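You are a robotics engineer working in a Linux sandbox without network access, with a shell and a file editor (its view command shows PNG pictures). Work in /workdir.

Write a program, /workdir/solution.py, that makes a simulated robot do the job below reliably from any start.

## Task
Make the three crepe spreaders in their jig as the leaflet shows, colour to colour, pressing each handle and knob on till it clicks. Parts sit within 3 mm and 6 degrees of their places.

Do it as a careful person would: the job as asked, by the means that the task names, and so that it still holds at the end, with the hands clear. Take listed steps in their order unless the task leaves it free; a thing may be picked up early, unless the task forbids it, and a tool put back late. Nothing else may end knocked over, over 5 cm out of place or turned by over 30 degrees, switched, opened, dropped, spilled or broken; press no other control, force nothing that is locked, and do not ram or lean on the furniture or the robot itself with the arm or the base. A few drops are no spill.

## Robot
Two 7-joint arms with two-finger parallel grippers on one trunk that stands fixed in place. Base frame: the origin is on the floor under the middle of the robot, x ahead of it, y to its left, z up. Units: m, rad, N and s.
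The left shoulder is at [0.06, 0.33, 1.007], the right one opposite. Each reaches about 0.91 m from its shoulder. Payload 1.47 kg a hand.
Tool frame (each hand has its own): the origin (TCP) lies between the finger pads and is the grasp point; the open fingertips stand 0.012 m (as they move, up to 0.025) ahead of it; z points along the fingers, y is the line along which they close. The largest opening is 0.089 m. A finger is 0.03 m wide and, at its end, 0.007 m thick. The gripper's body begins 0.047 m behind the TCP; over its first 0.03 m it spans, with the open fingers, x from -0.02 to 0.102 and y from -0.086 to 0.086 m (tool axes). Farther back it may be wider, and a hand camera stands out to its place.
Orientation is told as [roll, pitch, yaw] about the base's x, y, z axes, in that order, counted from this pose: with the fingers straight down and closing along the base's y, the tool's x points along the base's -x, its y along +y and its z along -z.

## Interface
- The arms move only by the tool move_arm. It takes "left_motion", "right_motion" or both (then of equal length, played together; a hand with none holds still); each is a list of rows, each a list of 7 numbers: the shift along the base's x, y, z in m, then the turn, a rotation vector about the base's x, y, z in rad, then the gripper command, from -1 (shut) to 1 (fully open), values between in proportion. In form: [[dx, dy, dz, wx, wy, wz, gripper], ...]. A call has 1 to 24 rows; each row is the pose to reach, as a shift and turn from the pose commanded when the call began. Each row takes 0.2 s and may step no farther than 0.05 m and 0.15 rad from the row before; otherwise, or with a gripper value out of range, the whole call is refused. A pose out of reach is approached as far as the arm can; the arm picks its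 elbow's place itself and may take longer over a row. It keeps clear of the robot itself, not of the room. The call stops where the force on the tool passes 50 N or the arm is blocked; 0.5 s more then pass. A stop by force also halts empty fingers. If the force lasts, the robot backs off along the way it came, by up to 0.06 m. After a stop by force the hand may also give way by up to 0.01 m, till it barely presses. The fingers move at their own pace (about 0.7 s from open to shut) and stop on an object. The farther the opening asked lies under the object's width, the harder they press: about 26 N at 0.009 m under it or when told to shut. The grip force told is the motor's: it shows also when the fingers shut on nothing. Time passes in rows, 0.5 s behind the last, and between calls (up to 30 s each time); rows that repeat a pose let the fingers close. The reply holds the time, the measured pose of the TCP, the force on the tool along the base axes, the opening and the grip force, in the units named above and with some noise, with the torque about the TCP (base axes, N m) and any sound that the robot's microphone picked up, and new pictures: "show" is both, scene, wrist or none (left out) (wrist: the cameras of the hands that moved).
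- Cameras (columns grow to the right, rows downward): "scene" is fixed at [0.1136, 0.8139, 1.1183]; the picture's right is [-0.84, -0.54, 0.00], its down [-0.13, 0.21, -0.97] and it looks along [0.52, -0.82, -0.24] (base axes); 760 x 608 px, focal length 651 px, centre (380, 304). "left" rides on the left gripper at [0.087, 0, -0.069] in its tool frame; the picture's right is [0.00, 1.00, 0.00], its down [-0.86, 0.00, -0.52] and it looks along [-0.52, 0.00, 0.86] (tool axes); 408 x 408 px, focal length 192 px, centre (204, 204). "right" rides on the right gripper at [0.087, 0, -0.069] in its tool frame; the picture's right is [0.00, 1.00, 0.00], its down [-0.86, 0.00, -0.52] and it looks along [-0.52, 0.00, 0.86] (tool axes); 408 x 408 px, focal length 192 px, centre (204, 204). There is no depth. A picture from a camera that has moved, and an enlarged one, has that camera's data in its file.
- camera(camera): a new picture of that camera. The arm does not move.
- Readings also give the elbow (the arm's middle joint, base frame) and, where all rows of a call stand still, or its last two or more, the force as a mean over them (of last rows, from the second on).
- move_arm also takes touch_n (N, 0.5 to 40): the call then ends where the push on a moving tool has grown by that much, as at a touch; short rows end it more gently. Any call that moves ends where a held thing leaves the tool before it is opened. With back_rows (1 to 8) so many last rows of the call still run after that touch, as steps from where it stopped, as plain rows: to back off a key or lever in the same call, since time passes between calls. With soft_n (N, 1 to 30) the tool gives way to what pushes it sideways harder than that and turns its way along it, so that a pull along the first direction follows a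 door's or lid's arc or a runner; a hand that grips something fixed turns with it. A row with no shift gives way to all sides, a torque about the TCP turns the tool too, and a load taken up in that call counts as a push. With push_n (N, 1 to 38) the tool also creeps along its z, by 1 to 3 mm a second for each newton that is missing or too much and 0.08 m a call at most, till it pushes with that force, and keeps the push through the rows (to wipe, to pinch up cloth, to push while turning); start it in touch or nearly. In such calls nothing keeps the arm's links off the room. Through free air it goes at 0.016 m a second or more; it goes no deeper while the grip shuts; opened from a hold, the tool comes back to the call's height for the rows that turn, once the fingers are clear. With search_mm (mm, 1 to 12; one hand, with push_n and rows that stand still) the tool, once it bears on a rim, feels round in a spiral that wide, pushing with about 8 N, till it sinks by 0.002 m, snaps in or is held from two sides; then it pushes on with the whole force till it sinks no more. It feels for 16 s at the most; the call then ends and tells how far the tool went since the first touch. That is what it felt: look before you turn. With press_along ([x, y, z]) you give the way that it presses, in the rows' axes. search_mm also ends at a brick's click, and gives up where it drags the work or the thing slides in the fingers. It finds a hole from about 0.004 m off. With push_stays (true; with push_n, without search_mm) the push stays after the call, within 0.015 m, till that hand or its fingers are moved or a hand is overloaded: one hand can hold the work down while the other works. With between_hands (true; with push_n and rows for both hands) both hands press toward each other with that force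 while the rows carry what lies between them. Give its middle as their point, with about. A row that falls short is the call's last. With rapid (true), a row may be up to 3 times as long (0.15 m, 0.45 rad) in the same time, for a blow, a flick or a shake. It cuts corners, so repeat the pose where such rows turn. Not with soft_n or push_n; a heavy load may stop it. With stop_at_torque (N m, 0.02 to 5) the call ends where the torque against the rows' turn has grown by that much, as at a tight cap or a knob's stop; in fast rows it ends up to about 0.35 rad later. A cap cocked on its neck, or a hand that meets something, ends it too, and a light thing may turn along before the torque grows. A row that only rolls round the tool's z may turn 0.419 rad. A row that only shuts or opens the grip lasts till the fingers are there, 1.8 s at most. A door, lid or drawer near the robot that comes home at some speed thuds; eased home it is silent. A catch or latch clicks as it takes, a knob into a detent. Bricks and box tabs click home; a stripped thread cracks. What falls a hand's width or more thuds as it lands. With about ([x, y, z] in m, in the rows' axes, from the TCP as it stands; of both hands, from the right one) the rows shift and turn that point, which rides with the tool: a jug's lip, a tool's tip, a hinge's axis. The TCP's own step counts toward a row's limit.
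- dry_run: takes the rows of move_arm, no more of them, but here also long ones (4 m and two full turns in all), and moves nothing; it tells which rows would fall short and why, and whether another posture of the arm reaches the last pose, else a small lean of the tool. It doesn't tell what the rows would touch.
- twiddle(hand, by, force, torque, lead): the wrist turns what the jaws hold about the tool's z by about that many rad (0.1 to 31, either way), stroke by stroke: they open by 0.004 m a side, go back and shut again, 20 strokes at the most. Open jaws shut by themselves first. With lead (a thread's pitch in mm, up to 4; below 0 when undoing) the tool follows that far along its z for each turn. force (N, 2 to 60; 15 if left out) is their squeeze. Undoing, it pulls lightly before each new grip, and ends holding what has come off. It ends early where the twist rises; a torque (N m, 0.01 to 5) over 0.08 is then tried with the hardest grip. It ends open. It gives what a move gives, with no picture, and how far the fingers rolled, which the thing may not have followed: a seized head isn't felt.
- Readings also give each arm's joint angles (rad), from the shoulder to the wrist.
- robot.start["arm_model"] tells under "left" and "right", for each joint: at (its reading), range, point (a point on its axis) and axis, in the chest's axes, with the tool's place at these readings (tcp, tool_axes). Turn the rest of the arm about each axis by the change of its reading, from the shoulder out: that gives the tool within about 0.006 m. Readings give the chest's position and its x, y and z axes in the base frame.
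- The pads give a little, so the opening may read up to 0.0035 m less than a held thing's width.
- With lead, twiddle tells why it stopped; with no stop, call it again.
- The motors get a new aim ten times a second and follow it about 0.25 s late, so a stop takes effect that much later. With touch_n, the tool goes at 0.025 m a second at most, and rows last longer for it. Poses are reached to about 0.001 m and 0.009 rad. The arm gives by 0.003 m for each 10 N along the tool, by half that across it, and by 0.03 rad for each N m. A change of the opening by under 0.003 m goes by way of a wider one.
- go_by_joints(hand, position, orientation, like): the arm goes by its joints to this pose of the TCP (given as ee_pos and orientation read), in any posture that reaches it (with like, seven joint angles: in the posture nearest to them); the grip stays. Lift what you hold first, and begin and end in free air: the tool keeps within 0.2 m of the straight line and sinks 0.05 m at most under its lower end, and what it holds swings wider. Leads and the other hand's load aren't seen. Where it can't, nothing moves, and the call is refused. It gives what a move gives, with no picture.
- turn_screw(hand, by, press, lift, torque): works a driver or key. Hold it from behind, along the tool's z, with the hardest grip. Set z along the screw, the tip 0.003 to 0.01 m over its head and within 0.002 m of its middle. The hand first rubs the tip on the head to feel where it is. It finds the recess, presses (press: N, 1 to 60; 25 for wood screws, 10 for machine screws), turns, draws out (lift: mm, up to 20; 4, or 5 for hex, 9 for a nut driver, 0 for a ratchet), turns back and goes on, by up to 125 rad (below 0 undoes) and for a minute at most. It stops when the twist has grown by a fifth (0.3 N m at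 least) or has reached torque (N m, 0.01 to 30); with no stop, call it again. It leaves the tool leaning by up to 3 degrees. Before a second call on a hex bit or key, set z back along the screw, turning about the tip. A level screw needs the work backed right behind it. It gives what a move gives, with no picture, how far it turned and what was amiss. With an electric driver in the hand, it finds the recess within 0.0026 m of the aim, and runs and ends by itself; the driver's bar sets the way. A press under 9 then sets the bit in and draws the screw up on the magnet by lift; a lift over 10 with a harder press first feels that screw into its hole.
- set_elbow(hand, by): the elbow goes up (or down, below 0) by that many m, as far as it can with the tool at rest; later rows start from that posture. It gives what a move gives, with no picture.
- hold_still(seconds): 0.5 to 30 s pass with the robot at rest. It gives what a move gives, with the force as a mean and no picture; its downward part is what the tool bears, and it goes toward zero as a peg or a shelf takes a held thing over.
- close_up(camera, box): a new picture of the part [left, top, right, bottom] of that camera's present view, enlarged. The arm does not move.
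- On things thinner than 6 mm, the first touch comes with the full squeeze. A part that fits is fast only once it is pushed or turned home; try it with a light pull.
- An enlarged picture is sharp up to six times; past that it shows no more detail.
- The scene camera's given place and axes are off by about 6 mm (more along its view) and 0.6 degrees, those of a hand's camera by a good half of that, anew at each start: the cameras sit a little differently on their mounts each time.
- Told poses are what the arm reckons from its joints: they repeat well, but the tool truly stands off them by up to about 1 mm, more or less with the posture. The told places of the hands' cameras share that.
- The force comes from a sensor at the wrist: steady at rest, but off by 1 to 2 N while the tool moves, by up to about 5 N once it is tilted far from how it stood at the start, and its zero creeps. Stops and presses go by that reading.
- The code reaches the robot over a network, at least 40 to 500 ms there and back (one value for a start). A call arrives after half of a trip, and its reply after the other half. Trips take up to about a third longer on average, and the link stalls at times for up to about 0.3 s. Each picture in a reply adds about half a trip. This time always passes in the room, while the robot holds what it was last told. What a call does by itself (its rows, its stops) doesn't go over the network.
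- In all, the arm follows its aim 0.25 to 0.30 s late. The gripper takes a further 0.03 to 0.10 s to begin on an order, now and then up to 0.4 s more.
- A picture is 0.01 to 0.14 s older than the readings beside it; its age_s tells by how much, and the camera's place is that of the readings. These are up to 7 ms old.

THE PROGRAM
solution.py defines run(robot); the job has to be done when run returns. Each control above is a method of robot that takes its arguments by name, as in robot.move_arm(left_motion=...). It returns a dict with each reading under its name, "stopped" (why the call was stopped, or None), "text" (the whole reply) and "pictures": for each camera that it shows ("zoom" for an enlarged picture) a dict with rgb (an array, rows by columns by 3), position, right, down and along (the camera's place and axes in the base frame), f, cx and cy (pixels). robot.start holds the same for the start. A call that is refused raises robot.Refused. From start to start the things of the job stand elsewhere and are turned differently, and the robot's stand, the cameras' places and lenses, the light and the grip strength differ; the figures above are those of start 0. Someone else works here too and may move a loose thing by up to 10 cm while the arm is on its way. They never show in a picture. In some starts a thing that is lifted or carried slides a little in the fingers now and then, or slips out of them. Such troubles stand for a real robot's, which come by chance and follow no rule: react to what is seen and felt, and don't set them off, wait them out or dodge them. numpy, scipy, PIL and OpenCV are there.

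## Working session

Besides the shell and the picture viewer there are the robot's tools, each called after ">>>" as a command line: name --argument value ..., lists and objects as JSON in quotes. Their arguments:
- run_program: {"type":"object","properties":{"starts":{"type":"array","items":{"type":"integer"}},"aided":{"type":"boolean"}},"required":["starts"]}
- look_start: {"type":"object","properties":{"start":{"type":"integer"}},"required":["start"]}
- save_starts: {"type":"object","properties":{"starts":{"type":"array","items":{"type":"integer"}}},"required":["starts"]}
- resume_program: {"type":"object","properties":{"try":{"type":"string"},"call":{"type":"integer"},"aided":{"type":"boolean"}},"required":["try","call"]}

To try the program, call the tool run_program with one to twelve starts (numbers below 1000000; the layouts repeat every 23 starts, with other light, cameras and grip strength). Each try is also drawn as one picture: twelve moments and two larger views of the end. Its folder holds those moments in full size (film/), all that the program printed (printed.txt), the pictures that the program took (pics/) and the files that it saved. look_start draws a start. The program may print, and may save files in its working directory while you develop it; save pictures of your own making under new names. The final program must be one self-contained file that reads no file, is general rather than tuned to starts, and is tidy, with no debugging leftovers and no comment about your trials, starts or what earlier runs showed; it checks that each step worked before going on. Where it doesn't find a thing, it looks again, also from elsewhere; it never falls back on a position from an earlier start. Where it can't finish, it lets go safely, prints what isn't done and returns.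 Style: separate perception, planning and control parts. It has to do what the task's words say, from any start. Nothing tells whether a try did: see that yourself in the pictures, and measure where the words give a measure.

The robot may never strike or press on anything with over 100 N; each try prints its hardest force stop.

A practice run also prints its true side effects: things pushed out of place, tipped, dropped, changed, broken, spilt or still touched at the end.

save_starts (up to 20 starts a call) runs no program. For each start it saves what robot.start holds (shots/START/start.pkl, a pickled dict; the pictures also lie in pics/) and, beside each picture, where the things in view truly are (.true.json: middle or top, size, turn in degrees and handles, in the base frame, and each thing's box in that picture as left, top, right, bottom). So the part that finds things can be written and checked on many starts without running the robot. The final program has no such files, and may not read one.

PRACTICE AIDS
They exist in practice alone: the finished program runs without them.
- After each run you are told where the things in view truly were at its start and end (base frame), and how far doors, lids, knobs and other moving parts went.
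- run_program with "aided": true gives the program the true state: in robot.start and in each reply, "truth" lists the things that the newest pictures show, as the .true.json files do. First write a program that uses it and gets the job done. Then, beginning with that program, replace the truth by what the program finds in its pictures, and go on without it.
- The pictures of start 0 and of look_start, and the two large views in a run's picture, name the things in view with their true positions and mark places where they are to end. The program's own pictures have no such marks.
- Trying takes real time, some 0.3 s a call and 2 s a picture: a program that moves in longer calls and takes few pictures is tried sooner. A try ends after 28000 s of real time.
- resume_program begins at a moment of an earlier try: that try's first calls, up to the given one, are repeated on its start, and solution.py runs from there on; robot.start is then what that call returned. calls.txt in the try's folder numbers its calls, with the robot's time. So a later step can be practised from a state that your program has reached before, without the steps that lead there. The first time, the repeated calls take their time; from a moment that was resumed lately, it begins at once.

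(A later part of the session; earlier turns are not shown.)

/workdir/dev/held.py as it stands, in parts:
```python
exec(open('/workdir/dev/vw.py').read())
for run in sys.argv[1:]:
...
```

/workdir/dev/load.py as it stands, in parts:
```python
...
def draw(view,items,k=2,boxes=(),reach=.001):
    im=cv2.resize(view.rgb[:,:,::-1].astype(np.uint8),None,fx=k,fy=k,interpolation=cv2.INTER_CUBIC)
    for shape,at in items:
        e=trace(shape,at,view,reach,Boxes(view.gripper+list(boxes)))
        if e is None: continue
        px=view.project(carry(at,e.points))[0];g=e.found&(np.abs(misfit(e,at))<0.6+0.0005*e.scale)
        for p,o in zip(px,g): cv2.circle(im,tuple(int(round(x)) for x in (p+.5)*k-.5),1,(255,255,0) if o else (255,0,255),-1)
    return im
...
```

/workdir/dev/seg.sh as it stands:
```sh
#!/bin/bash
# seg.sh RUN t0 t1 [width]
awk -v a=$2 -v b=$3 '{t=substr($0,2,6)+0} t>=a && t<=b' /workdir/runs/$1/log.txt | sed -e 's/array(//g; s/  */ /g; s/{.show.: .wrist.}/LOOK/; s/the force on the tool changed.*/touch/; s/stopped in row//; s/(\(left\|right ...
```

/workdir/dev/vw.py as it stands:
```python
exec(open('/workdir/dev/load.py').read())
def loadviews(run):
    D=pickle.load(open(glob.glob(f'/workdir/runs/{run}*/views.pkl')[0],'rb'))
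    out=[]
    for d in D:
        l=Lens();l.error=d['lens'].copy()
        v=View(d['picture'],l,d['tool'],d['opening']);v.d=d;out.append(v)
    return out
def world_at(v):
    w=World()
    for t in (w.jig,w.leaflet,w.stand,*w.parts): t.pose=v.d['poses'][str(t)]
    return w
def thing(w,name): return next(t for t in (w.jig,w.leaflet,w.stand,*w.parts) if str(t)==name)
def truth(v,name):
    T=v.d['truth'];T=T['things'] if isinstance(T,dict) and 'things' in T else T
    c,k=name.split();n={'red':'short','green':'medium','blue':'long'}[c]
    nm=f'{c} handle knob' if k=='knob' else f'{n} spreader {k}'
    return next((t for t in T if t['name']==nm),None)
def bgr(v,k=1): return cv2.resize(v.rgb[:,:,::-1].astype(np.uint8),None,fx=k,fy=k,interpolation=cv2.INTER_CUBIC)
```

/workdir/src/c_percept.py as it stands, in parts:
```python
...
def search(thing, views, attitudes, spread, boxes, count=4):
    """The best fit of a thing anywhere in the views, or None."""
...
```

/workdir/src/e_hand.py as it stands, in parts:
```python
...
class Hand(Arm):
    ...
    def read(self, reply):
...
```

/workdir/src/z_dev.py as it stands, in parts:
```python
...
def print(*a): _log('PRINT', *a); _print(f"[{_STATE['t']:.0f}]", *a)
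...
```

```bash
cd /workdir; dev/seg.sh 011_start33 430 745 | grep -vE "\] #[0-9]+ [lr] (J|[0-9]+ \[[^]]*\] p=)|LOOK" | cut -c1-190
```

```text
[ 440.2] find_again green knob v[54] p=[ 0.7109 -0.3685 0.7399] z=[-0. 0. 1.] yaw=2.8 sup=1.00 pnt=0.94 n=30 TRUE c=[0.71, -0.37, 0.755] tilt=0 err=[ 0.9 1.5 -0.6] (0.0s)
[ 443.8] #214 r 13 [ -0.3 -0.4 -64.9] {'touch_n': 6} p=[0.7088, -0.3682, 0.7699] w=0.0456 F=[0.1, 0.2, 0.8] q=[-0.23 0.7 0.15 2.02 -0.1 -0.22 -0.09] 
[ 447.6] find_held green knob v[55] p=[ 0.711 -0.3669 0.7802] z=[-0.003 -0. 1. ] yaw=2.8 sup=0.88 pnt=0.84 n=36 TRUE c=[0.71, -0.368, 0.795] tilt=0 err=[ 1. 1.1 -0.3] (0.3s)
[ 447.6] INSERT
[ 447.6] BRING
[ 451.4] PRINT green knob: it slipped out
[ 451.4] RECOVER
[ 451.4] RELEASE
[ 455.0] FIT_PART green knob
[ 455.0] FIND green knob
[ 459.8] find_anyhow green knob v[56] p=[ 0.7363 -0.3907 0.739 ] z=[-0.031 0.183 0.983] yaw=2.1 sup=0.83 pnt=0.75 n=15 TRUE c=[0.735, -0.39, 0.754] tilt=149 err=[ 0.8 2. -0.7] (0.1s)
[ 469.1] find_anyhow green knob v[57, 56] p=[ 0.7234 -0.3973 0.7533] z=[ 0.802 0.596 -0.037] yaw=160.4 sup=0.83 pnt=0.79 n=38 TRUE c=[0.735, -0.39, 0.754] tilt=149 err=[ 0.1 1.4 -1.3] (0.3s)
[ 469.1] PICK green knob None (0.1s)
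[ 469.1] PRINT green knob: no grasp was found
[ 469.1] RECOVER
[ 469.1] FIT_PART green knob
[ 469.1] FIND green knob
[ 477.9] find_anyhow green knob v[58] p=[ 0.7451 -0.4003 0.7528] z=[-0.602 0.795 0.07 ] yaw=164.6 sup=0.80 pnt=0.73 n=16 TRUE c=[0.735, -0.39, 0.754] tilt=149 err=[ 1.3 1.2 -0.2] (0.1s)
[ 487.8] find_anyhow green knob v[59, 58] p=[ 0.7358 -0.3883 0.7416] z=[-0.02 -0.038 0.999] yaw=-0.3 sup=0.83 pnt=0.79 n=34 TRUE c=[0.735, -0.39, 0.754] tilt=149 err=[0.5 1.1 2.1] (0.4s)
[ 487.8] PICK green knob ('right', [-0.27, 0.66]), [-0.0016, 0.0004, 0.0299]), 0.046, [ 0.35, 0.14, -0.45, 1.9 , -0.05, 0.46, 0.25])) (0.9s)
[ 498.3] find_again green knob v[60] p=[ 0.7367 -0.3879 0.7416] z=[-0.018 -0.039 0.999] yaw=3.0 sup=0.77 pnt=0.72 n=23 TRUE c=[0.735, -0.39, 0.754] tilt=149 err=[1.5 1.5 2.1] (0.0s)
[ 501.8] #245 r 13 [ 0.9 -0.4 -64.6] {'touch_n': 6} p=[0.7347, -0.388, 0.7712] w=0.0456 F=[-0.2, 0.0, 0.4] q=[ 0.02 0.75 -0.1 1.91 0.05 -0.17 0.14] 
[ 505.7] find_held green knob v[61] p=[ 0.7357 -0.3875 0.7823] z=[-0.021 -0.039 0.999] yaw=2.9 sup=0.81 pnt=0.78 n=38 TRUE c=[0.735, -0.389, 0.797] tilt=164 err=[ 0.4 0.9 -0.2] (0.4s)
[ 505.7] INSERT
[ 505.7] BRING
[ 513.4] PRINT green knob: it slipped out
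[ 513.4] RECOVER
[ 513.4] RELEASE
[ 517.0] FIT_PART blue knob
[ 517.0] PICK blue knob ('left', [-1.22, 0.65]), [-0.0004, 0.0016, 0.0299]), 0.046, [-0.22, 0.22, 1.14, 1.91, 0.05, 0.52, -0.42])) (2.4s)
[ 527.4] find_again blue knob v[62] p=[ 0.4678 -0.1966 0.7399] z=[-0. -0. 1.] yaw=0.5 sup=1.00 pnt=0.94 n=30 TRUE c=[0.468, -0.197, 0.755] tilt=0 err=[-0.2 0.4 -0.6] (0.0s)
[ 531.1] #258 l 14 [ 12.7 -39.1 -52.1] {'touch_n': 6} p=[0.4681, -0.1951, 0.7696] w=0.046 F=[-0.5, 0.3, -0.3] q=[ 0.35 0.83 0.53 1.91 -0.29 -0.06 -0.38] 
[ 535.4] find_held blue knob v[63] p=[ 0.4686 -0.1963 0.7808] z=[-0. -0. 1.] yaw=0.5 sup=1.00 pnt=0.95 n=36 TRUE c=[0.469, -0.197, 0.795] tilt=0 err=[-0.4 0.7 0.3] (0.3s)
[ 535.4] INSERT
[ 535.4] BRING
[ 545.8] find_held blue knob v[64] p=[0.6411 0.0306 0.9583] z=[0.005 0.001 1. ] yaw=-14.5 sup=1.00 pnt=0.95 n=37 TRUE c=[0.641, 0.03, 0.973] tilt=0 err=[ 0.2 0.6 -0.2] (0.4s)
[ 545.8] find_again blue handle v[64, 65] p=[ 0.6403 -0.009 0.7711] z=[ 0.002 -0.001 1. ] yaw=0.6 sup=0.84 pnt=0.25 n=132 TRUE c=[0.641, -0.01, 0.851] tilt=0 err=[-0.6 0.9 -0.9] (0.1s)
[ 549.5] #267 l 9 [ -0.5 -39.8 -12.2] {'touch_n': 6} p=[0.6404, -0.0075, 0.9758] w=0.0256 F=[-0.4, 0.6, -0.6] 
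[ 550.5] find_held blue knob v[66] p=[ 0.6404 -0.0092 0.9461] z=[ 0.003 -0.002 1. ] yaw=-14.2 sup=0.95 pnt=0.90 n=35 TRUE c=[0.64, -0.01, 0.961] tilt=0 err=[ 0.5 0.8 -0.4] (0.6s)
[ 550.5] LOWER
[ 553.8] #269 l 3 [0. 0. 0.] {'push_n': 14, 'search_mm': 4} p=[0.6409, -0.0092, 0.9613] w=0.0256 F=[-0.3, 0.5, 0.5] heard: snap STOP  3 : it sank and bears again, or is held from two sides; 
[ 553.8] LOWER -> True
[ 553.8] RELEASE
[ 558.0] IS_SEATED blue knob
[ 558.0] IS_SEATED -> True
[ 558.0] FIT_PART green knob
[ 558.0] FIND green knob
[ 566.2] find_anyhow green knob v[68] None TRUE c=[0.379, -0.105, 0.753] tilt=90 (0.2s)
[ 574.1] find_anyhow green knob v[69] p=[ 0.376 -0.1047 0.7375] z=[0.197 0.053 0.979] yaw=1.7 sup=0.83 pnt=0.75 n=15 TRUE c=[0.379, -0.105, 0.753] tilt=90 err=[-0.2 1.1 -1.3] (0.1s)
[ 582.8] find_anyhow green knob v[70, 69] p=[ 0.3873 -0.1033 0.7475] z=[-0.576 -0.026 0.817] yaw=2.0 sup=0.70 pnt=0.67 n=30 TRUE c=[0.379, -0.105, 0.753] tilt=90 err=[-0. 1.4 6.4] (0.7s)
[ 582.8] PICK green knob ('left', [-2.66, 0.1 ]), [0.0014, 0.0008, 0.0299]), 0.046, [-0.07, 0.14, 0.95, 1.76, 0.06, 1.04, -1.85])) (1.9s)
[ 594.1] find_again green knob v[71] p=[ 0.382 -0.1065 0.7475] z=[-0.57 0.09 0.817] yaw=-9.5 sup=0.83 pnt=0.78 n=25 TRUE c=[0.379, -0.105, 0.753] tilt=90 err=[-5.3 -0.2 6.4] (0.0s)
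[ 598.1] #293 l 14 [ -4.6 0.5 -65.4] {'touch_n': 6} p=[0.3662, -0.1033, 0.7746] w=0.0464 F=[-0.1, 0.6, 0.1] q=[ 0.16 0.53 0.68 2.32 -0.29 0.06 -1.66] STOP  14 : touch
[ 604.4] find_held green knob v[72] p=[ 0.3808 -0.105 0.7871] z=[-0.568 0.087 0.818] yaw=8.6 sup=0.58 pnt=0.56 n=25 TRUE c=[0.381, -0.104, 0.792] tilt=85 err=[-8.5 0.2 7. ] (0.2s)
[ 604.4] INSERT
[ 604.4] BRING
[ 613.8] find_held green knob v[73] p=[0.6407 0.1153 0.94 ] z=[0.004 0.005 1. ] yaw=59.9 sup=0.71 pnt=0.68 n=30 TRUE c=[0.641, 0.117, 0.944] tilt=52 err=[-0.3 -1.6 10.5] (0.3s)
[ 613.8] find_again green handle v[73, 74] p=[0.6403 0.0756 0.771 ] z=[ 0.003 -0.001 1. ] yaw=-0.1 sup=0.80 pnt=0.14 n=111 TRUE c=[0.641, 0.075, 0.841] tilt=0 err=[-0.4 0.6 -1. ] (0.1s)
[ 617.3] #304 l 9 [ 0.1 -39.9 -14. ] {'touch_n': 6} p=[0.6404, 0.077, 0.9553] w=0.0264 F=[-0.6, 0.6, 2.0] 
[ 618.4] find_held green knob v[75] p=[0.6415 0.0755 0.9269] z=[ 0.002 -0.006 1. ] yaw=59.8 sup=0.65 pnt=0.62 n=26 TRUE c=[0.641, 0.078, 0.93] tilt=53 err=[ 0.5 -2.6 11.4] (0.3s)
[ 618.4] LOWER
[ 640.4] #306 l 3 [0. 0. 0.] {'push_n': 14, 'search_mm': 4} p=[0.6392, 0.0808, 0.878] w=0.0264 F=[-1.7, 1.0, 7.5] 
[ 642.8] #307 l 8 [ 0. 0. -15.] {'touch_n': 18} p=[0.6421, 0.0807, 0.8751] w=0.0264 F=[-4.1, 2.1, 24.2] 
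[ 646.8] #309 l 11 [ 0. 0. -21.7] {'touch_n': 28} p=[0.6456, 0.0802, 0.8731] w=0.0264 F=[-7.7, 2.7, 34.5] q=[-0.44 0.76 0.87 1.68 -0.02 0.74 -1.36] 
[ 647.8] LOWER -> False
[ 652.1] #311 l 18 [ 0. 0. 88.8] {'touch_n': 15} p=[0.6459, 0.0805, 0.9558] w=0.0264 F=[-0.3, 0.2, -0.1] q=[-0.5 0.7 0.97 1.58 0.07 0.94 -1.36] 
[ 653.1] find_held green knob v[76] p=[0.6462 0.0793 0.9301] z=[ 0.004 -0.003 1. ] yaw=57.9 sup=0.74 pnt=0.71 n=32 TRUE c=[0.646, 0.082, 0.932] tilt=53 err=[ 0.3 -2.7 12.6] (0.3s)
[ 653.1] BRING
[ 656.1] find_held green knob v[77] p=[0.6409 0.1153 0.9387] z=[ 0.005 -0.003 1. ] yaw=59.7 sup=0.75 pnt=0.71 n=30 TRUE c=[0.641, 0.118, 0.941] tilt=53 err=[-0. -2.8 12.2] (0.3s)
[ 656.1] find_again green handle v[77, 78] None TRUE c=[0.641, 0.059, 0.843] tilt=11 (0.1s)
[ 659.5] #317 l 9 [ -0.1 -39.7 -12.6] {'touch_n': 6} p=[0.6396, 0.0777, 0.952] w=0.0264 F=[-0.1, 0.4, -0.2] 
[ 660.5] find_held green knob v[79] p=[0.6409 0.0763 0.9265] z=[0.001 0.003 1. ] yaw=60.2 sup=0.66 pnt=0.63 n=27 TRUE c=[0.64, 0.079, 0.928] tilt=53 err=[ 0.9 -2.7 13. ] (0.3s)
[ 660.5] LOWER
[ 681.7] #319 l 3 [0. 0. 0.] {'push_n': 14, 'search_mm': 5} p=[0.6353, 0.077, 0.8716] w=0.0264 F=[0.1, 0.3, -0.2] 
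[ 684.1] #320 l 8 [ 0. 0. -15.] {'touch_n': 18} p=[0.6382, 0.0771, 0.8681] w=0.0264 F=[-2.5, 1.0, 15.6] 
[ 688.0] #322 l 11 [ 0. 0. -21.7] {'touch_n': 28} p=[0.6423, 0.0757, 0.8667] w=0.0264 F=[-5.9, 0.8, 26.0] q=[-0.34 0.69 0.78 1.71 -0.06 0.7 -1.24] 
[ 688.9] LOWER -> False
[ 694.2] #324 l 19 [ 0. 0. 93.] {'touch_n': 15} p=[0.6426, 0.0753, 0.956] w=0.0264 F=[-0.1, 0.2, -0.2] q=[-0.4 0.61 0.87 1.59 0.02 0.93 -1.25] 
[ 695.2] find_held green knob v[80] p=[0.6435 0.0774 0.9305] z=[-0.005 -0.131 0.991] yaw=60.9 sup=0.71 pnt=0.67 n=29 TRUE c=[0.643, 0.079, 0.933] tilt=60 err=[ 0.4 -3.5 11.8] (0.2s)
[ 695.2] BRING
[ 698.2] find_held green knob v[81] p=[0.6401 0.1153 0.9394] z=[0.005 0.001 1. ] yaw=59.7 sup=0.73 pnt=0.70 n=30 TRUE c=[0.64, 0.118, 0.942] tilt=53 err=[ 0.2 -2.6 11.9] (0.3s)
[ 698.2] find_again green handle v[81, 82] None TRUE c=[0.641, 0.057, 0.843] tilt=12 (0.1s)
[ 701.7] #330 l 9 [ 0.7 -39.9 -13.4] {'touch_n': 6} p=[0.6406, 0.0768, 0.9508] w=0.0264 F=[0.0, 0.3, -0.1] 
[ 702.6] find_held green knob v[83] p=[0.6414 0.0863 0.9281] z=[ 0.005 -0.781 0.625] yaw=47.2 sup=0.76 pnt=0.73 n=32 TRUE c=[0.641, 0.078, 0.927] tilt=53 err=[ 0.5 -3. 10.2] (0.3s)
[ 704.4] #332 l 3 [ 0. 0. 10.] {'touch_n': 15} p=[0.6407, 0.0772, 0.9614] w=0.0264 F=[-0.3, 0.8, -0.5] 
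[ 705.4] find_held green knob v[84] p=[0.6418 0.0874 0.9365] z=[ 0.006 -0.778 0.628] yaw=47.5 sup=0.82 pnt=0.79 n=33 TRUE c=[0.641, 0.078, 0.937] tilt=53 err=[ 0.9 -1.9 8.6] (0.3s)
[ 705.4] BRING
[ 712.2] find_held green knob v[85] p=[0.6028 0.0851 0.9384] z=[ 0.009 -0.001 1. ] yaw=135.2 sup=0.82 pnt=0.79 n=33 TRUE c=[0.607, 0.083, 0.947] tilt=12 err=[-4.1 2.1 5.9] (0.3s)
[ 712.2] find_again green handle v[85, 86] None TRUE c=[0.641, 0.057, 0.843] tilt=12 (0.0s)
[ 715.6] #338 l 9 [ 37.9 -9.5 -12.5] {'touch_n': 6} p=[0.627, 0.0777, 0.9501] w=0.0264 F=[-0.6, 0.4, -0.2] 
[ 716.5] find_held green knob v[87] p=[0.6406 0.0756 0.9254] z=[-0.004 0. 1. ] yaw=134.7 sup=0.85 pnt=0.81 n=34 TRUE c=[0.645, 0.073, 0.934] tilt=12 err=[-4.4 2.6 5.9] (0.2s)
[ 716.5] LOWER
[ 729.6] #340 l 3 [0. 0. 0.] {'push_n': 14, 'search_mm': 7} p=[0.6272, 0.0777, 0.8706] w=0.0264 F=[-0.9, 0.7, 0.6] 
[ 732.7] #341 l 8 [ 0. 0. -15.] {'touch_n': 18} p=[0.6273, 0.0783, 0.8559] w=0.0264 F=[-0.4, 0.5, 0.1] 
[ 735.8] #342 l 11 [ 0. 0. -21.7] {'touch_n': 28} p=[0.6273, 0.0769, 0.8456] w=0.0264 F=[-0.2, 0.6, -0.2] q=[-0.37 1.62 1.12 2.05 -0.28 -1.47 -1.2 ] STOP  11 : the arm was blocked (forearm o
[ 735.8] LOWER -> False
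[ 741.5] #343 l 24 [ 0. 0. 117.4] {'touch_n': 15} p=[0.6276, 0.0769, 0.9623] w=0.0264 F=[-0.1, 0.4, -0.1] q=[-0.44 1.41 1.34 2.19 -0. -1.46 -1.29] 
[ 742.5] find_held green knob v[88] p=[0.6419 0.0747 0.9368] z=[-0.013 0.01 1. ] yaw=134.7 sup=0.75 pnt=0.71 n=30 TRUE c=[0.646, 0.073, 0.946] tilt=11 err=[-4.3 1.8 5.3] (0.3s)
[ 742.5] PRINT green knob: it didn't go in
[ 742.5] RECOVER
[ 742.5] SET_DOWN
[ 742.5] BRING
```

```bash
cd /workdir; cat dev/mont.py; cat > dev/sh.py <<'E'
exec(open('/workdir/dev/vw.py').read())
# sh.py RUN out k i j k ...   (views with model overlay of the world at that time when index has suffix o)
V=loadviews(sys.argv[1]);k=float(sys.argv[2]);ims=[]
for a in sys.argv[3:]:
    v=V[int(a.rstrip('o'))];w=world_at(v)
    kk=k*408/v.rgb.shape[0]
    im=draw(v,[(t.shape,t.pose) for t in w.parts if t.pose is not None],kk) if a.endswith('o') else bgr(v,kk)
    cv2.putText(im,a,(5,20),0,.7,(0,255,255),2);ims.append(im)
n=max(1,int(1700//ims[0].shape[1]));S=ims[0].shape
ims=[cv2.resize(i,S[1::-1]) for i in ims]
n=min(n,len(ims))
while len(ims)%n: ims.append(np.zeros_like(ims[0]))
cv2.imwrite('/tmp/sh.png',np.vstack([np.hstack(ims[i:i+n]) for i in range(0,len(ims),n)]))
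E
python3 dev/sh.py 011_start32 1.35 57o 58o 59o 62 65 66
```

```text
import sys,cv2,numpy as np
def mont(files,cols,out,scale=1.0,labels=None):
    ims=[cv2.imread(f) if isinstance(f,str) else f for f in files]
    if scale!=1: ims=[cv2.resize(i,None,fx=scale,fy=scale,interpolation=cv2.INTER_AREA if scale<1 else cv2.INTER_CUBIC) for i in ims]
    h=max(i.shape[0] for i in ims);w=max(i.shape[1] for i in ims)
    rows=(len(ims)+cols-1)//cols
    M=np.zeros((rows*h,cols*w,3),np.uint8)
    for k,i in enumerate(ims):
        r,c=divmod(k,cols);M[r*h:r*h+i.shape[0],c*w:c*w+i.shape[1]]=i
        if labels: cv2.putText(M,str(labels[k]),(c*w+4,r*h+16),0,0.5,(0,255,255),1)
    cv2.imwrite(out,M)
if __name__=='__main__':
    mont(sys.argv[4:],int(sys.argv[2]),sys.argv[1],float(sys.argv[3]),[f.split('/')[-1][:-4] for f in sys.argv[4:]])
```

View /tmp/sh.png

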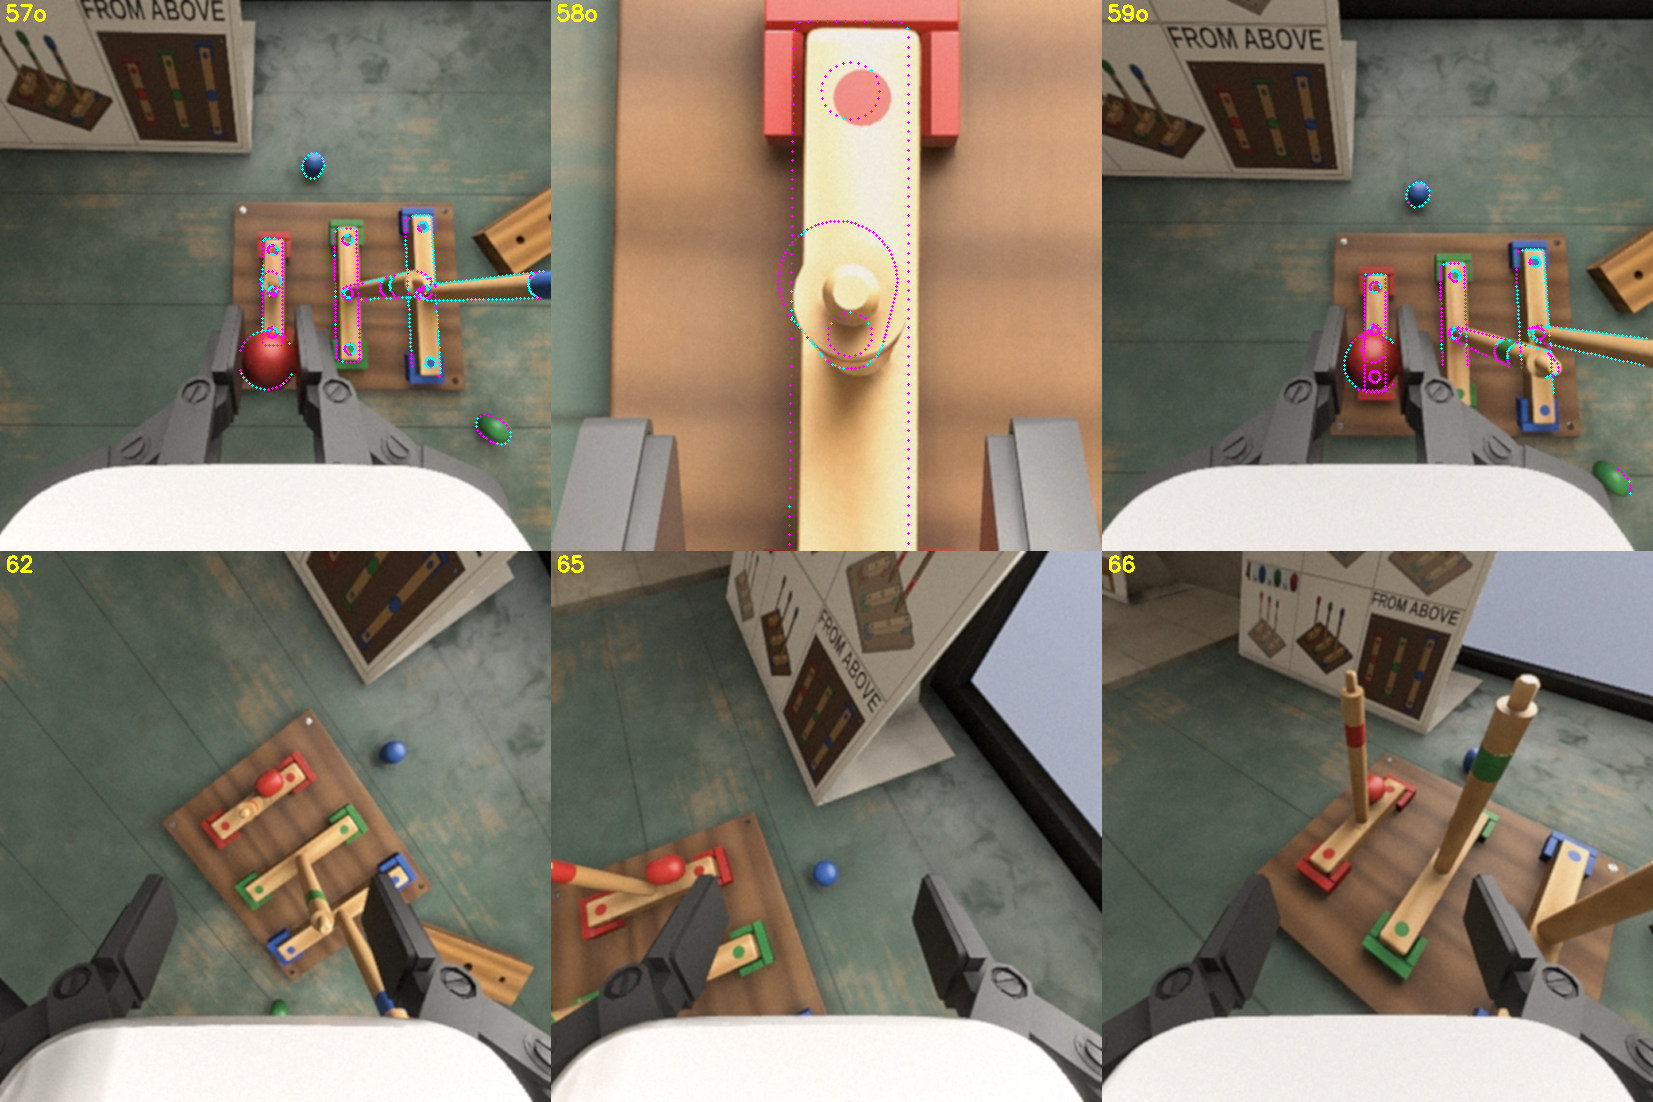

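```bash
cd /workdir; for r in runs/011*; do echo "== $r $(grep -c 'LOWER -> False' $r/log.txt) $(tail -1 $r/log.txt)"; grep calibrate $r/log.txt | cut -c10-200; python3 - $r <<'E'
import re,sys,numpy as np
E=[]
for l in open(sys.argv[1]+'/log.txt'):
    m=re.search(r'find_(again|held) (\w+ \w+) v\[(\d+)(, \d+)?\].*err=\[(.*)\]',l)
    if m: E.append([float(x) for x in m.group(5).split()])
E=np.array(E);print('   rms',np.sqrt(np.median(E**2,0)).round(2),'p90',np.percentile(abs(E),90,axis=0).round(1))
E
done
```

```text
== runs/011_start12 0 [ 508.1] END real 754 cpu 41 views 62
 calibrate [3, 4, 5, 6, 2] [ 0.199   4.2621  2.9615  7.4505 -5.4054 -1.643 ] [0.6391 0.126  0.7399] 0.0015
 calibrate [7, 8, 9, 10, 1] [-2.7109 -0.1032  1.5171 -3.6374 -1.2605 -1.6709] [0.6407 0.1251 0.7399] -0.0021
   rms [0.7 0.4 0.6] p90 [1.4 1.1 1.6]
== runs/011_start24 0 [ 438.3] END real 707 cpu 38 views 62
 calibrate [3, 4, 5, 6, 2] [ 0.1557 -1.9333  1.2706 -6.4429 -0.1665 -8.8369] [ 0.6421 -0.0739  0.7398] 0.0008
 calibrate [7, 8, 9, 10, 1] [-0.4346 -0.6278 -2.7359 -9.1962  2.6542  7.0805] [ 0.6415 -0.0754  0.7398] 0.001
   rms [2.35 0.7  0.5 ] p90 [3.1 1.3 1.4]
== runs/011_start26 0 [ 426.1] END real 683 cpu 41 views 62
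 calibrate [3, 4, 5, 6, 2] [ 1.126  -2.6128  6.1855 -0.6458  4.336   2.7357] [0.6423 0.0762 0.7403] 0.0028
 calibrate [7, 8, 9, 10, 1] [ 0.5359 -1.4103  4.5843  1.0087  7.6296  5.6119] [0.6413 0.0751 0.7403] 0.0011
   rms [2.3 0.8 0.4] p90 [2.9 1.6 1.3]
== runs/011_start27 0 [ 518.1] END real 827 cpu 55 views 70
 calibrate [5, 6, 7, 8, 2, 4] [-0.4925  1.7352 -3.0317  2.8082  5.589   3.4585] [0.6395 0.024  0.7396] 0.0022
 calibrate [9, 10, 11, 12, 1, 3] [ 2.348  -0.1979 -2.312  -7.4533 -3.9937  3.3735] [0.6402 0.024  0.7396] -0.0001
   rms [0.7  1.1  0.85] p90 [1.4 1.7 1.4]
== runs/011_start29 0 [ 452.4] END real 703 cpu 36 views 62
 calibrate [3, 4, 5, 6, 2] [-0.1569  1.3434  3.4328 -3.1423 -3.2009 -1.3721] [ 0.6403 -0.0768  0.7393] 0.0004
 calibrate [7, 8, 9, 10, 1] [ 1.9709  0.6231 -2.5595 -4.6514  1.0693 -2.5182] [ 0.6402 -0.0751  0.7393] 0.0004
   rms [0.6 1.8 1. ] p90 [1.  2.3 1.6]
== runs/011_start30 0 [ 587.2] END real 832 cpu 52 views 68
 calibrate [5, 6, 7, 8, 2, 4] [ 3.7082  3.6377 -0.6941  4.6548  2.1097 -1.431 ] [0.6398 0.0245 0.7396] 0.0046
 calibrate [9, 10, 11, 12, 1, 3] [ 2.6478  4.2356 -0.3184  0.3864 -4.3432  4.4223] [0.6405 0.0247 0.7396] -0.0004
   rms [0.4  0.5  0.85] p90 [1.1 1.1 1.7]
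== runs/011_start31 0 [ 608.6] END real 889 cpu 59 views 72
 calibrate [3, 4, 5, 6, 2] [ 2.4307 -1.7156 11.0978  1.5386  4.6485 -7.8474] [0.6397 0.0752 0.7401] 0.0063
 calibrate [7, 8, 9, 10, 1] [ 1.4852 -1.6693  3.4387 -4.874   4.3789 -4.0409] [0.6389 0.0762 0.7401] 0.0034
   rms [0.5 0.5 0.7] p90 [1.  1.  1.2]
== runs/011_start32 1 [1008.4] END real 1293 cpu 68 views 117
 calibrate [3, 4, 5, 6, 2] [ 3.3254  0.0054 -5.2763  2.3449  1.2884 -1.4819] [0.6418 0.0233 0.74  ] 0.002
 calibrate [7, 8, 9, 10, 1] [ 1.5972 -1.4632 -3.581   3.6193 -1.0592  2.505 ] [0.6403 0.0242 0.74  ] -0.0017
   rms [1.1  1.2  0.85] p90 [2.1 1.8 1.7]
== runs/011_start33 3 [ 846.4] END real 1208 cpu 63 views 97
 calibrate [3, 4, 5, 6, 2] [ 3.0716 -1.6074  7.6554 -7.9867  2.2107  2.4479] [0.6405 0.0767 0.7397] 0.0012
 calibrate [7, 8, 9, 10, 1] [ 1.7799 -0.1544  0.3923 -3.5612 -1.3971 -7.1837] [0.6399 0.076  0.7397] 0.0027
   rms [0.4 0.9 0.8] p90 [ 1.3  2.6 10.9]
== runs/011_start34 0 [ 616.4] END real 939 cpu 63 views 78
 calibrate [3, 4, 5, 6, 2] [-0.6986  0.0307  7.0873  4.6365 -0.4039 -2.0218] [0.6392 0.0264 0.7401] 0.0036
 calibrate [7, 8, 9, 10, 1] [-2.6659 -0.5074  1.9689 -0.2685 -1.9753  1.7859] [0.6394 0.0251 0.7401] -0.0002
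   rms [0.6 0.9 0.4] p90 [1.  1.6 1.1]
== runs/011_start36 0 [ 610.9] END real 895 cpu 45 views 73
 calibrate [3, 4, 5, 6, 2] [-0.4968  0.7474 -2.6299 -3.3627  0.5556 -7.791 ] [0.6388 0.0756 0.7393] 0.0026
 calibrate [7, 8, 9, 10, 1] [-1.1641  2.787  -1.6585 -7.9282 -8.0233  0.9396] [0.64   0.0756 0.7393] 0.0005
   rms [0.8 0.6 1. ] p90 [1.7 1.  1.8]
== runs/011_start37 0 [ 532.9] END real 786 cpu 56 views 67
 calibrate [5, 6, 7, 8, 2, 4] [ 0.9193  1.2455  6.2491  2.2535 -1.3647 -1.6172] [0.6403 0.0265 0.7398] 0.002
 calibrate [9, 10, 11, 12, 1, 3] [ 0.5201  3.5368 -0.9116 -6.9703  6.0479  0.0349] [0.6401 0.026  0.7398] 0.0004
   rms [0.5 0.9 0.6] p90 [1.3 1.5 1.5]
```

```bash
cd /workdir; dev/seg.sh 011_start34 232 250 | cut -c1-190; echo; dev/seg.sh 011_start34 370 381;echo; dev/seg.sh 011_start27 236 276 | grep -v "\] #"; echo;  dev/seg.sh 011_start37 183 215 | cut -c1-190
```

```text
[ 234.2] #112 r 14 [ 58.2 11.2 -27.6] {'touch_n': 6} p=[0.6933, -0.3146, 0.83] w=0.0333 F=[1.7, -0.8, 0.8] q=[-0.06 0.77 -0.08 2.16 -0.39 -0.97 0.14] 
[ 235.7] #113 r 2 [0. 0. 0.] p=[0.6932, -0.3148, 0.83] w=0.0125 F=[1.9, -0.8, 0.7] 
[ 237.2] #114 r 4 [ 0. 0. 40.] p=[0.6928, -0.3146, 0.8694] w=0.0125 F=[2.1, -0.3, 0.5] 
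[ 238.3] #115 r 1 [0. 0. 0.] LOOK p=[0.6929, -0.3147, 0.8692] w=0.0125 F=[2.1, -0.5, 0.5] 
[ 238.3] find_held red handle v[27] p=[ 0.6984 -0.3127 0.8006] z=[0.013 0.007 1. ] yaw=-2.3 sup=0.86 pnt=0.77 n=82 TRUE c=[0.7, -0.313, 0.86] tilt=0 err=[-0.9 0.7 -0.4] (0.5s)
[ 238.3] INSERT
[ 238.3] BRING
[ 244.8] #117 r 24 [-162.9 391.6 0. ] p=[0.5301, 0.0762, 0.8691] w=0.012 F=[1.9, -1.2, 0.4] q=[ 0.81 0.73 0.26 2.05 0.92 -1.02 -0.43] 
[ 247.3] #118 r 9 [80.2 25.2 11.4] p=[0.6108, 0.1016, 0.8812] w=0.012 F=[1.8, -0.2, 0.4] 
[ 248.3] #119 r 1 [0. 0. 0.] LOOK p=[0.6106, 0.1018, 0.8815] w=0.012 F=[1.6, -0.2, 0.6] 
[ 248.3] find_held red handle v[28] None TRUE c=[0.599, 0.098, 0.837] tilt=13 (0.3s)
[ 248.3] PRINT red handle: it isn't seen in the fingers
[ 248.3] RECOVER
[ 248.3] SET_DOWN
[ 248.3] BRING
[ 249.9] #120 r 24 [ 0. 0. -118.] {'touch_n': 4} p=[0.6107, 0.1019, 0.8794] w=0.012 F=[1.8, -0.3, 1.5] q=[ 0.81 0.85 0.18 1.72 0.96 -0.85 -0.6 ] STOP  2 : touch
[ 249.9] RELEASE

[ 370.4] #180 r 4 [ 0. 0. 40.] p=[0.6924, -0.2621, 0.8889] w=0.0165 F=[2.6, -0.4, 0.1] 
[ 371.4] #181 r 1 [0. 0. 0.] LOOK p=[0.6925, -0.2621, 0.8887] w=0.0165 F=[2.4, -0.2, 0.2] 
[ 371.4] find_held blue handle v[44] p=[ 0.7001 -0.262 0.8007] z=[0.002 0.003 1. ] yaw=-19.0 sup=0.87 pnt=0.87 n=167 TRUE c=[0.701, -0.263, 0.88] tilt=0 err=[-0.7 1.2 -0.3] (0.6s)
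[ 371.4] INSERT
[ 371.4] BRING
[ 374.8] #183 r 10 [-83.9 201.3 11. ] p=[0.6087, -0.061, 0.8996] w=0.0165 F=[2.3, -0.5, 0.5] q=[ 0.49 0.74 0.33 2.1 0.82 -1.21 -0.41] 
[ 375.7] #184 r 1 [0. 0. 0.] LOOK p=[0.6088, -0.0612, 0.8999] w=0.0165 F=[2.2, -0.4, 0.4] 
[ 375.7] find_held blue handle v[45] p=[ 0.6169 -0.0602 0.8122] z=[0.001 0.002 1. ] yaw=-15.2 sup=0.85 pnt=0.91 n=163 TRUE c=[0.617, -0.061, 0.891] tilt=0 err=[-0.1 0.9 0.2] (0.5s)
[ 375.7] find_again blue bar v[45, 46] p=[ 0.6408 -0.0589 0.7716] z=[ 0.006 -0.001 1. ] yaw=0.5 sup=1.00 pnt=0.00 n=40 TRUE c=[0.64, -0.06, 0.762] tilt=0 err=[ 0.7 1.1 -0.4] (0.1s)
[ 378.7] #186 r 7 [ 24.4 1.1 -23.5] {'touch_n': 6} p=[0.6335, -0.0598, 0.8766] w=0.016 F=[2.1, -0.4, 0.2] 
[ 379.6] #187 r 1 [0. 0. 0.] LOOK p=[0.6332, -0.0596, 0.8767] w=0.016 F=[2.1, -1.0, 0.3] 
[ 379.6] find_held blue handle v[47] None TRUE c=[0.631, -0.06, 0.863] tilt=1 (0.6s)
[ 379.6] PRINT blue handle: it isn't seen in the fingers
[ 379.6] RECOVER
[ 379.6] SET_DOWN
[ 379.6] BRING

[ 245.7] find_again red handle v[28] None TRUE c=[0.821, -0.263, 0.821] tilt=0 (0.0s)
[ 245.7] find_upright red handle v[28] None TRUE c=[0.821, -0.263, 0.821] tilt=0 (0.2s)
[ 245.7] PRINT red handle: it is no longer there
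[ 245.7] RECOVER
[ 245.7] FIT_PART red handle
[ 245.7] FIND red handle
[ 255.6] find_anyhow red handle v[29] p=[ 0.8285 -0.2632 0.7593] z=[-0.034 0.002 0.999] yaw=177.2 sup=0.95 pnt=0.90 n=102 TRUE c=[0.821, -0.263, 0.821] tilt=0 err=[ 5.5 -0.1 -2.7] (1.2s)
[ 264.7] find_anyhow red handle v[30, 29] p=[ 0.8292 -0.263 0.7612] z=[-0.071 -0.002 0.997] yaw=172.9 sup=0.94 pnt=0.88 n=118 TRUE c=[0.821, -0.263, 0.821] tilt=0 err=[ 3.9 -0.1 -1. ] (3.5s)
[ 264.7] PICK red handle ('right', [1.18, 1.03]), [0.0016, 0.0061, 0.0691]), 0.033, [-0.89, 0.5 , 0.91, 1.65, 0.74, 0.93, -1.72])) (1.1s)
[ 275.4] find_again red handle v[31] None TRUE c=[0.821, -0.263, 0.821] tilt=0 (0.0s)
[ 275.4] find_upright red handle v[31] None TRUE c=[0.821, -0.263, 0.821] tilt=0 (0.2s)
[ 275.4] PRINT red handle: it is no longer there
[ 275.4] RECOVER
[ 275.4] FIT_PART red handle
[ 275.4] FIND red handle

[ 183.9] #77 l J p=[0.5277, 0.2292, 1.0601] w=0.0415 F=[0.8, -0.8, -0.7] q=[ 2.39 0.57 -2.28 2.29 0.55 0.78 -0.22] 
[ 186.9] #78 l 11 [ 0.1 -0. -224. ] p=[0.5284, 0.2293, 0.8358] w=0.0415 F=[0.8, -0.9, -0.8] q=[ 1.24 0.18 -0.92 2.59 0.44 -0.03 -0.11] 
[ 187.8] #79 l 1 [0. 0. 0.] LOOK p=[0.5282, 0.2296, 0.8358] w=0.0415 F=[0.8, -0.8, -0.7] 
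[ 187.8] find_again green bar v[18] p=[0.5308 0.2283 0.7596] z=[-0.001 -0.001 1. ] yaw=-2.5 sup=1.00 pnt=0.96 n=190 TRUE c=[0.53, 0.228, 0.75] tilt=0 err=[ 0.9 0.3 -0.4] (0.0s)
[ 191.6] #80 l 13 [ -0.2 -1.1 -64.9] {'touch_n': 6} p=[0.5285, 0.2277, 0.7748] w=0.0415 F=[0.5, -0.8, 0.5] q=[ 0.54 0.33 -0.19 2.57 0.41 -0.25 -0.09] STOP  13 : touch
[ 195.3] #81 l 13 [-0.7 1.5 61.3] {'touch_n': 6} p=[0.5269, 0.2294, 0.8356] w=0.0415 F=[0.9, -0.9, -0.6] q=[ 1.23 0.17 -0.89 2.59 0.48 -0.05 -0.15] 
[ 195.3] PRINT green bar: the fingers met something
[ 195.3] RECOVER
[ 195.3] FIT_PART green bar
[ 195.3] FIND green bar
[ 198.4] #83 l 10 [ 0. 0. 224.4] p=[0.5268, 0.2296, 1.0605] w=0.0415 F=[0.5, -1.0, -0.9] q=[ 2.39 0.57 -2.29 2.29 0.54 0.78 -0.22] 
[ 202.0] #84 l J p=[0.5306, 0.2286, 1.0599] w=0.0415 F=[0.6, -0.1, -0.4] q=[ 0.17 -0.11 0.04 1.94 0. 1.17 -0.01] 
[ 204.0] #85 l 6 [ 0.5 -0.3 -90.3] p=[0.5318, 0.2281, 0.9696] w=0.0887 F=[0.5, -0.2, -0.3] 
[ 204.9] #86 l 1 [0. 0. 0.] LOOK p=[0.5318, 0.2281, 0.97] w=0.0887 F=[0.4, -0.4, -0.4] 
[ 204.9] find_anyhow green bar v[19] p=[0.5918 0.2742 0.7589] z=[-0.009 -0.007 1. ] yaw=179.6 sup=0.88 pnt=0.84 n=137 TRUE c=[0.592, 0.273, 0.75] tilt=0 err=[-0.1 1.2 -1.1] (1.9s)
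[ 208.0] #88 l 5 [ 0. 0. 90.] p=[0.5316, 0.2278, 1.0601] w=0.0887 F=[0.4, -0.1, -0.3] 
[ 210.1] #89 l J p=[0.5791, 0.2609, 1.0604] w=0.0887 F=[0.1, -0.1, -0.8] q=[ 0.14 0.08 0.04 1.7 -0.13 1.28 1.01] 
[ 212.7] #90 l 9 [ -0.3 -0. -159.6] p=[0.5786, 0.2608, 0.9003] w=0.0887 F=[0.2, -0.2, -0.6] 
[ 213.6] #91 l 1 [0. 0. 0.] LOOK p=[0.5786, 0.2608, 0.9003] w=0.0887 F=[0.1, -0.2, -0.7] 
[ 213.6] find_anyhow green bar v[20, 19] p=[0.5915 0.2739 0.7609] z=[-0.007 0.098 0.995] yaw=-0.3 sup=0.85 pnt=0.85 n=275 TRUE c=[0.592, 0.273, 0.75] tilt=0 err=[-0.4 -0.1 0.9] (2.0s)
[ 213.6] PICK green bar ('left', [-0.01, 0.01]), [0. , 0. , 0.0075]), 0.042, [0.01, 0.18, 0.06, 1.56, 0.09, 1.39, 0.04])) (0.3s)
```

```bash
cd /workdir; export OMP_NUM_THREADS=1 OPENBLAS_NUM_THREADS=1; python3 dev/sh.py 011_start34 1.35 28o 45o 47o; cp /tmp/sh.png /tmp/a.png; python3 dev/sh.py 011_start27 1.35 28o 31o 28; python3 -c "
import cv2,numpy as np
cv2.imwrite('/tmp/sh.png',np.vstack([cv2.imread('/tmp/a.png'),cv2.imread('/tmp/sh.png')]))"
```

```text
(no output)
```

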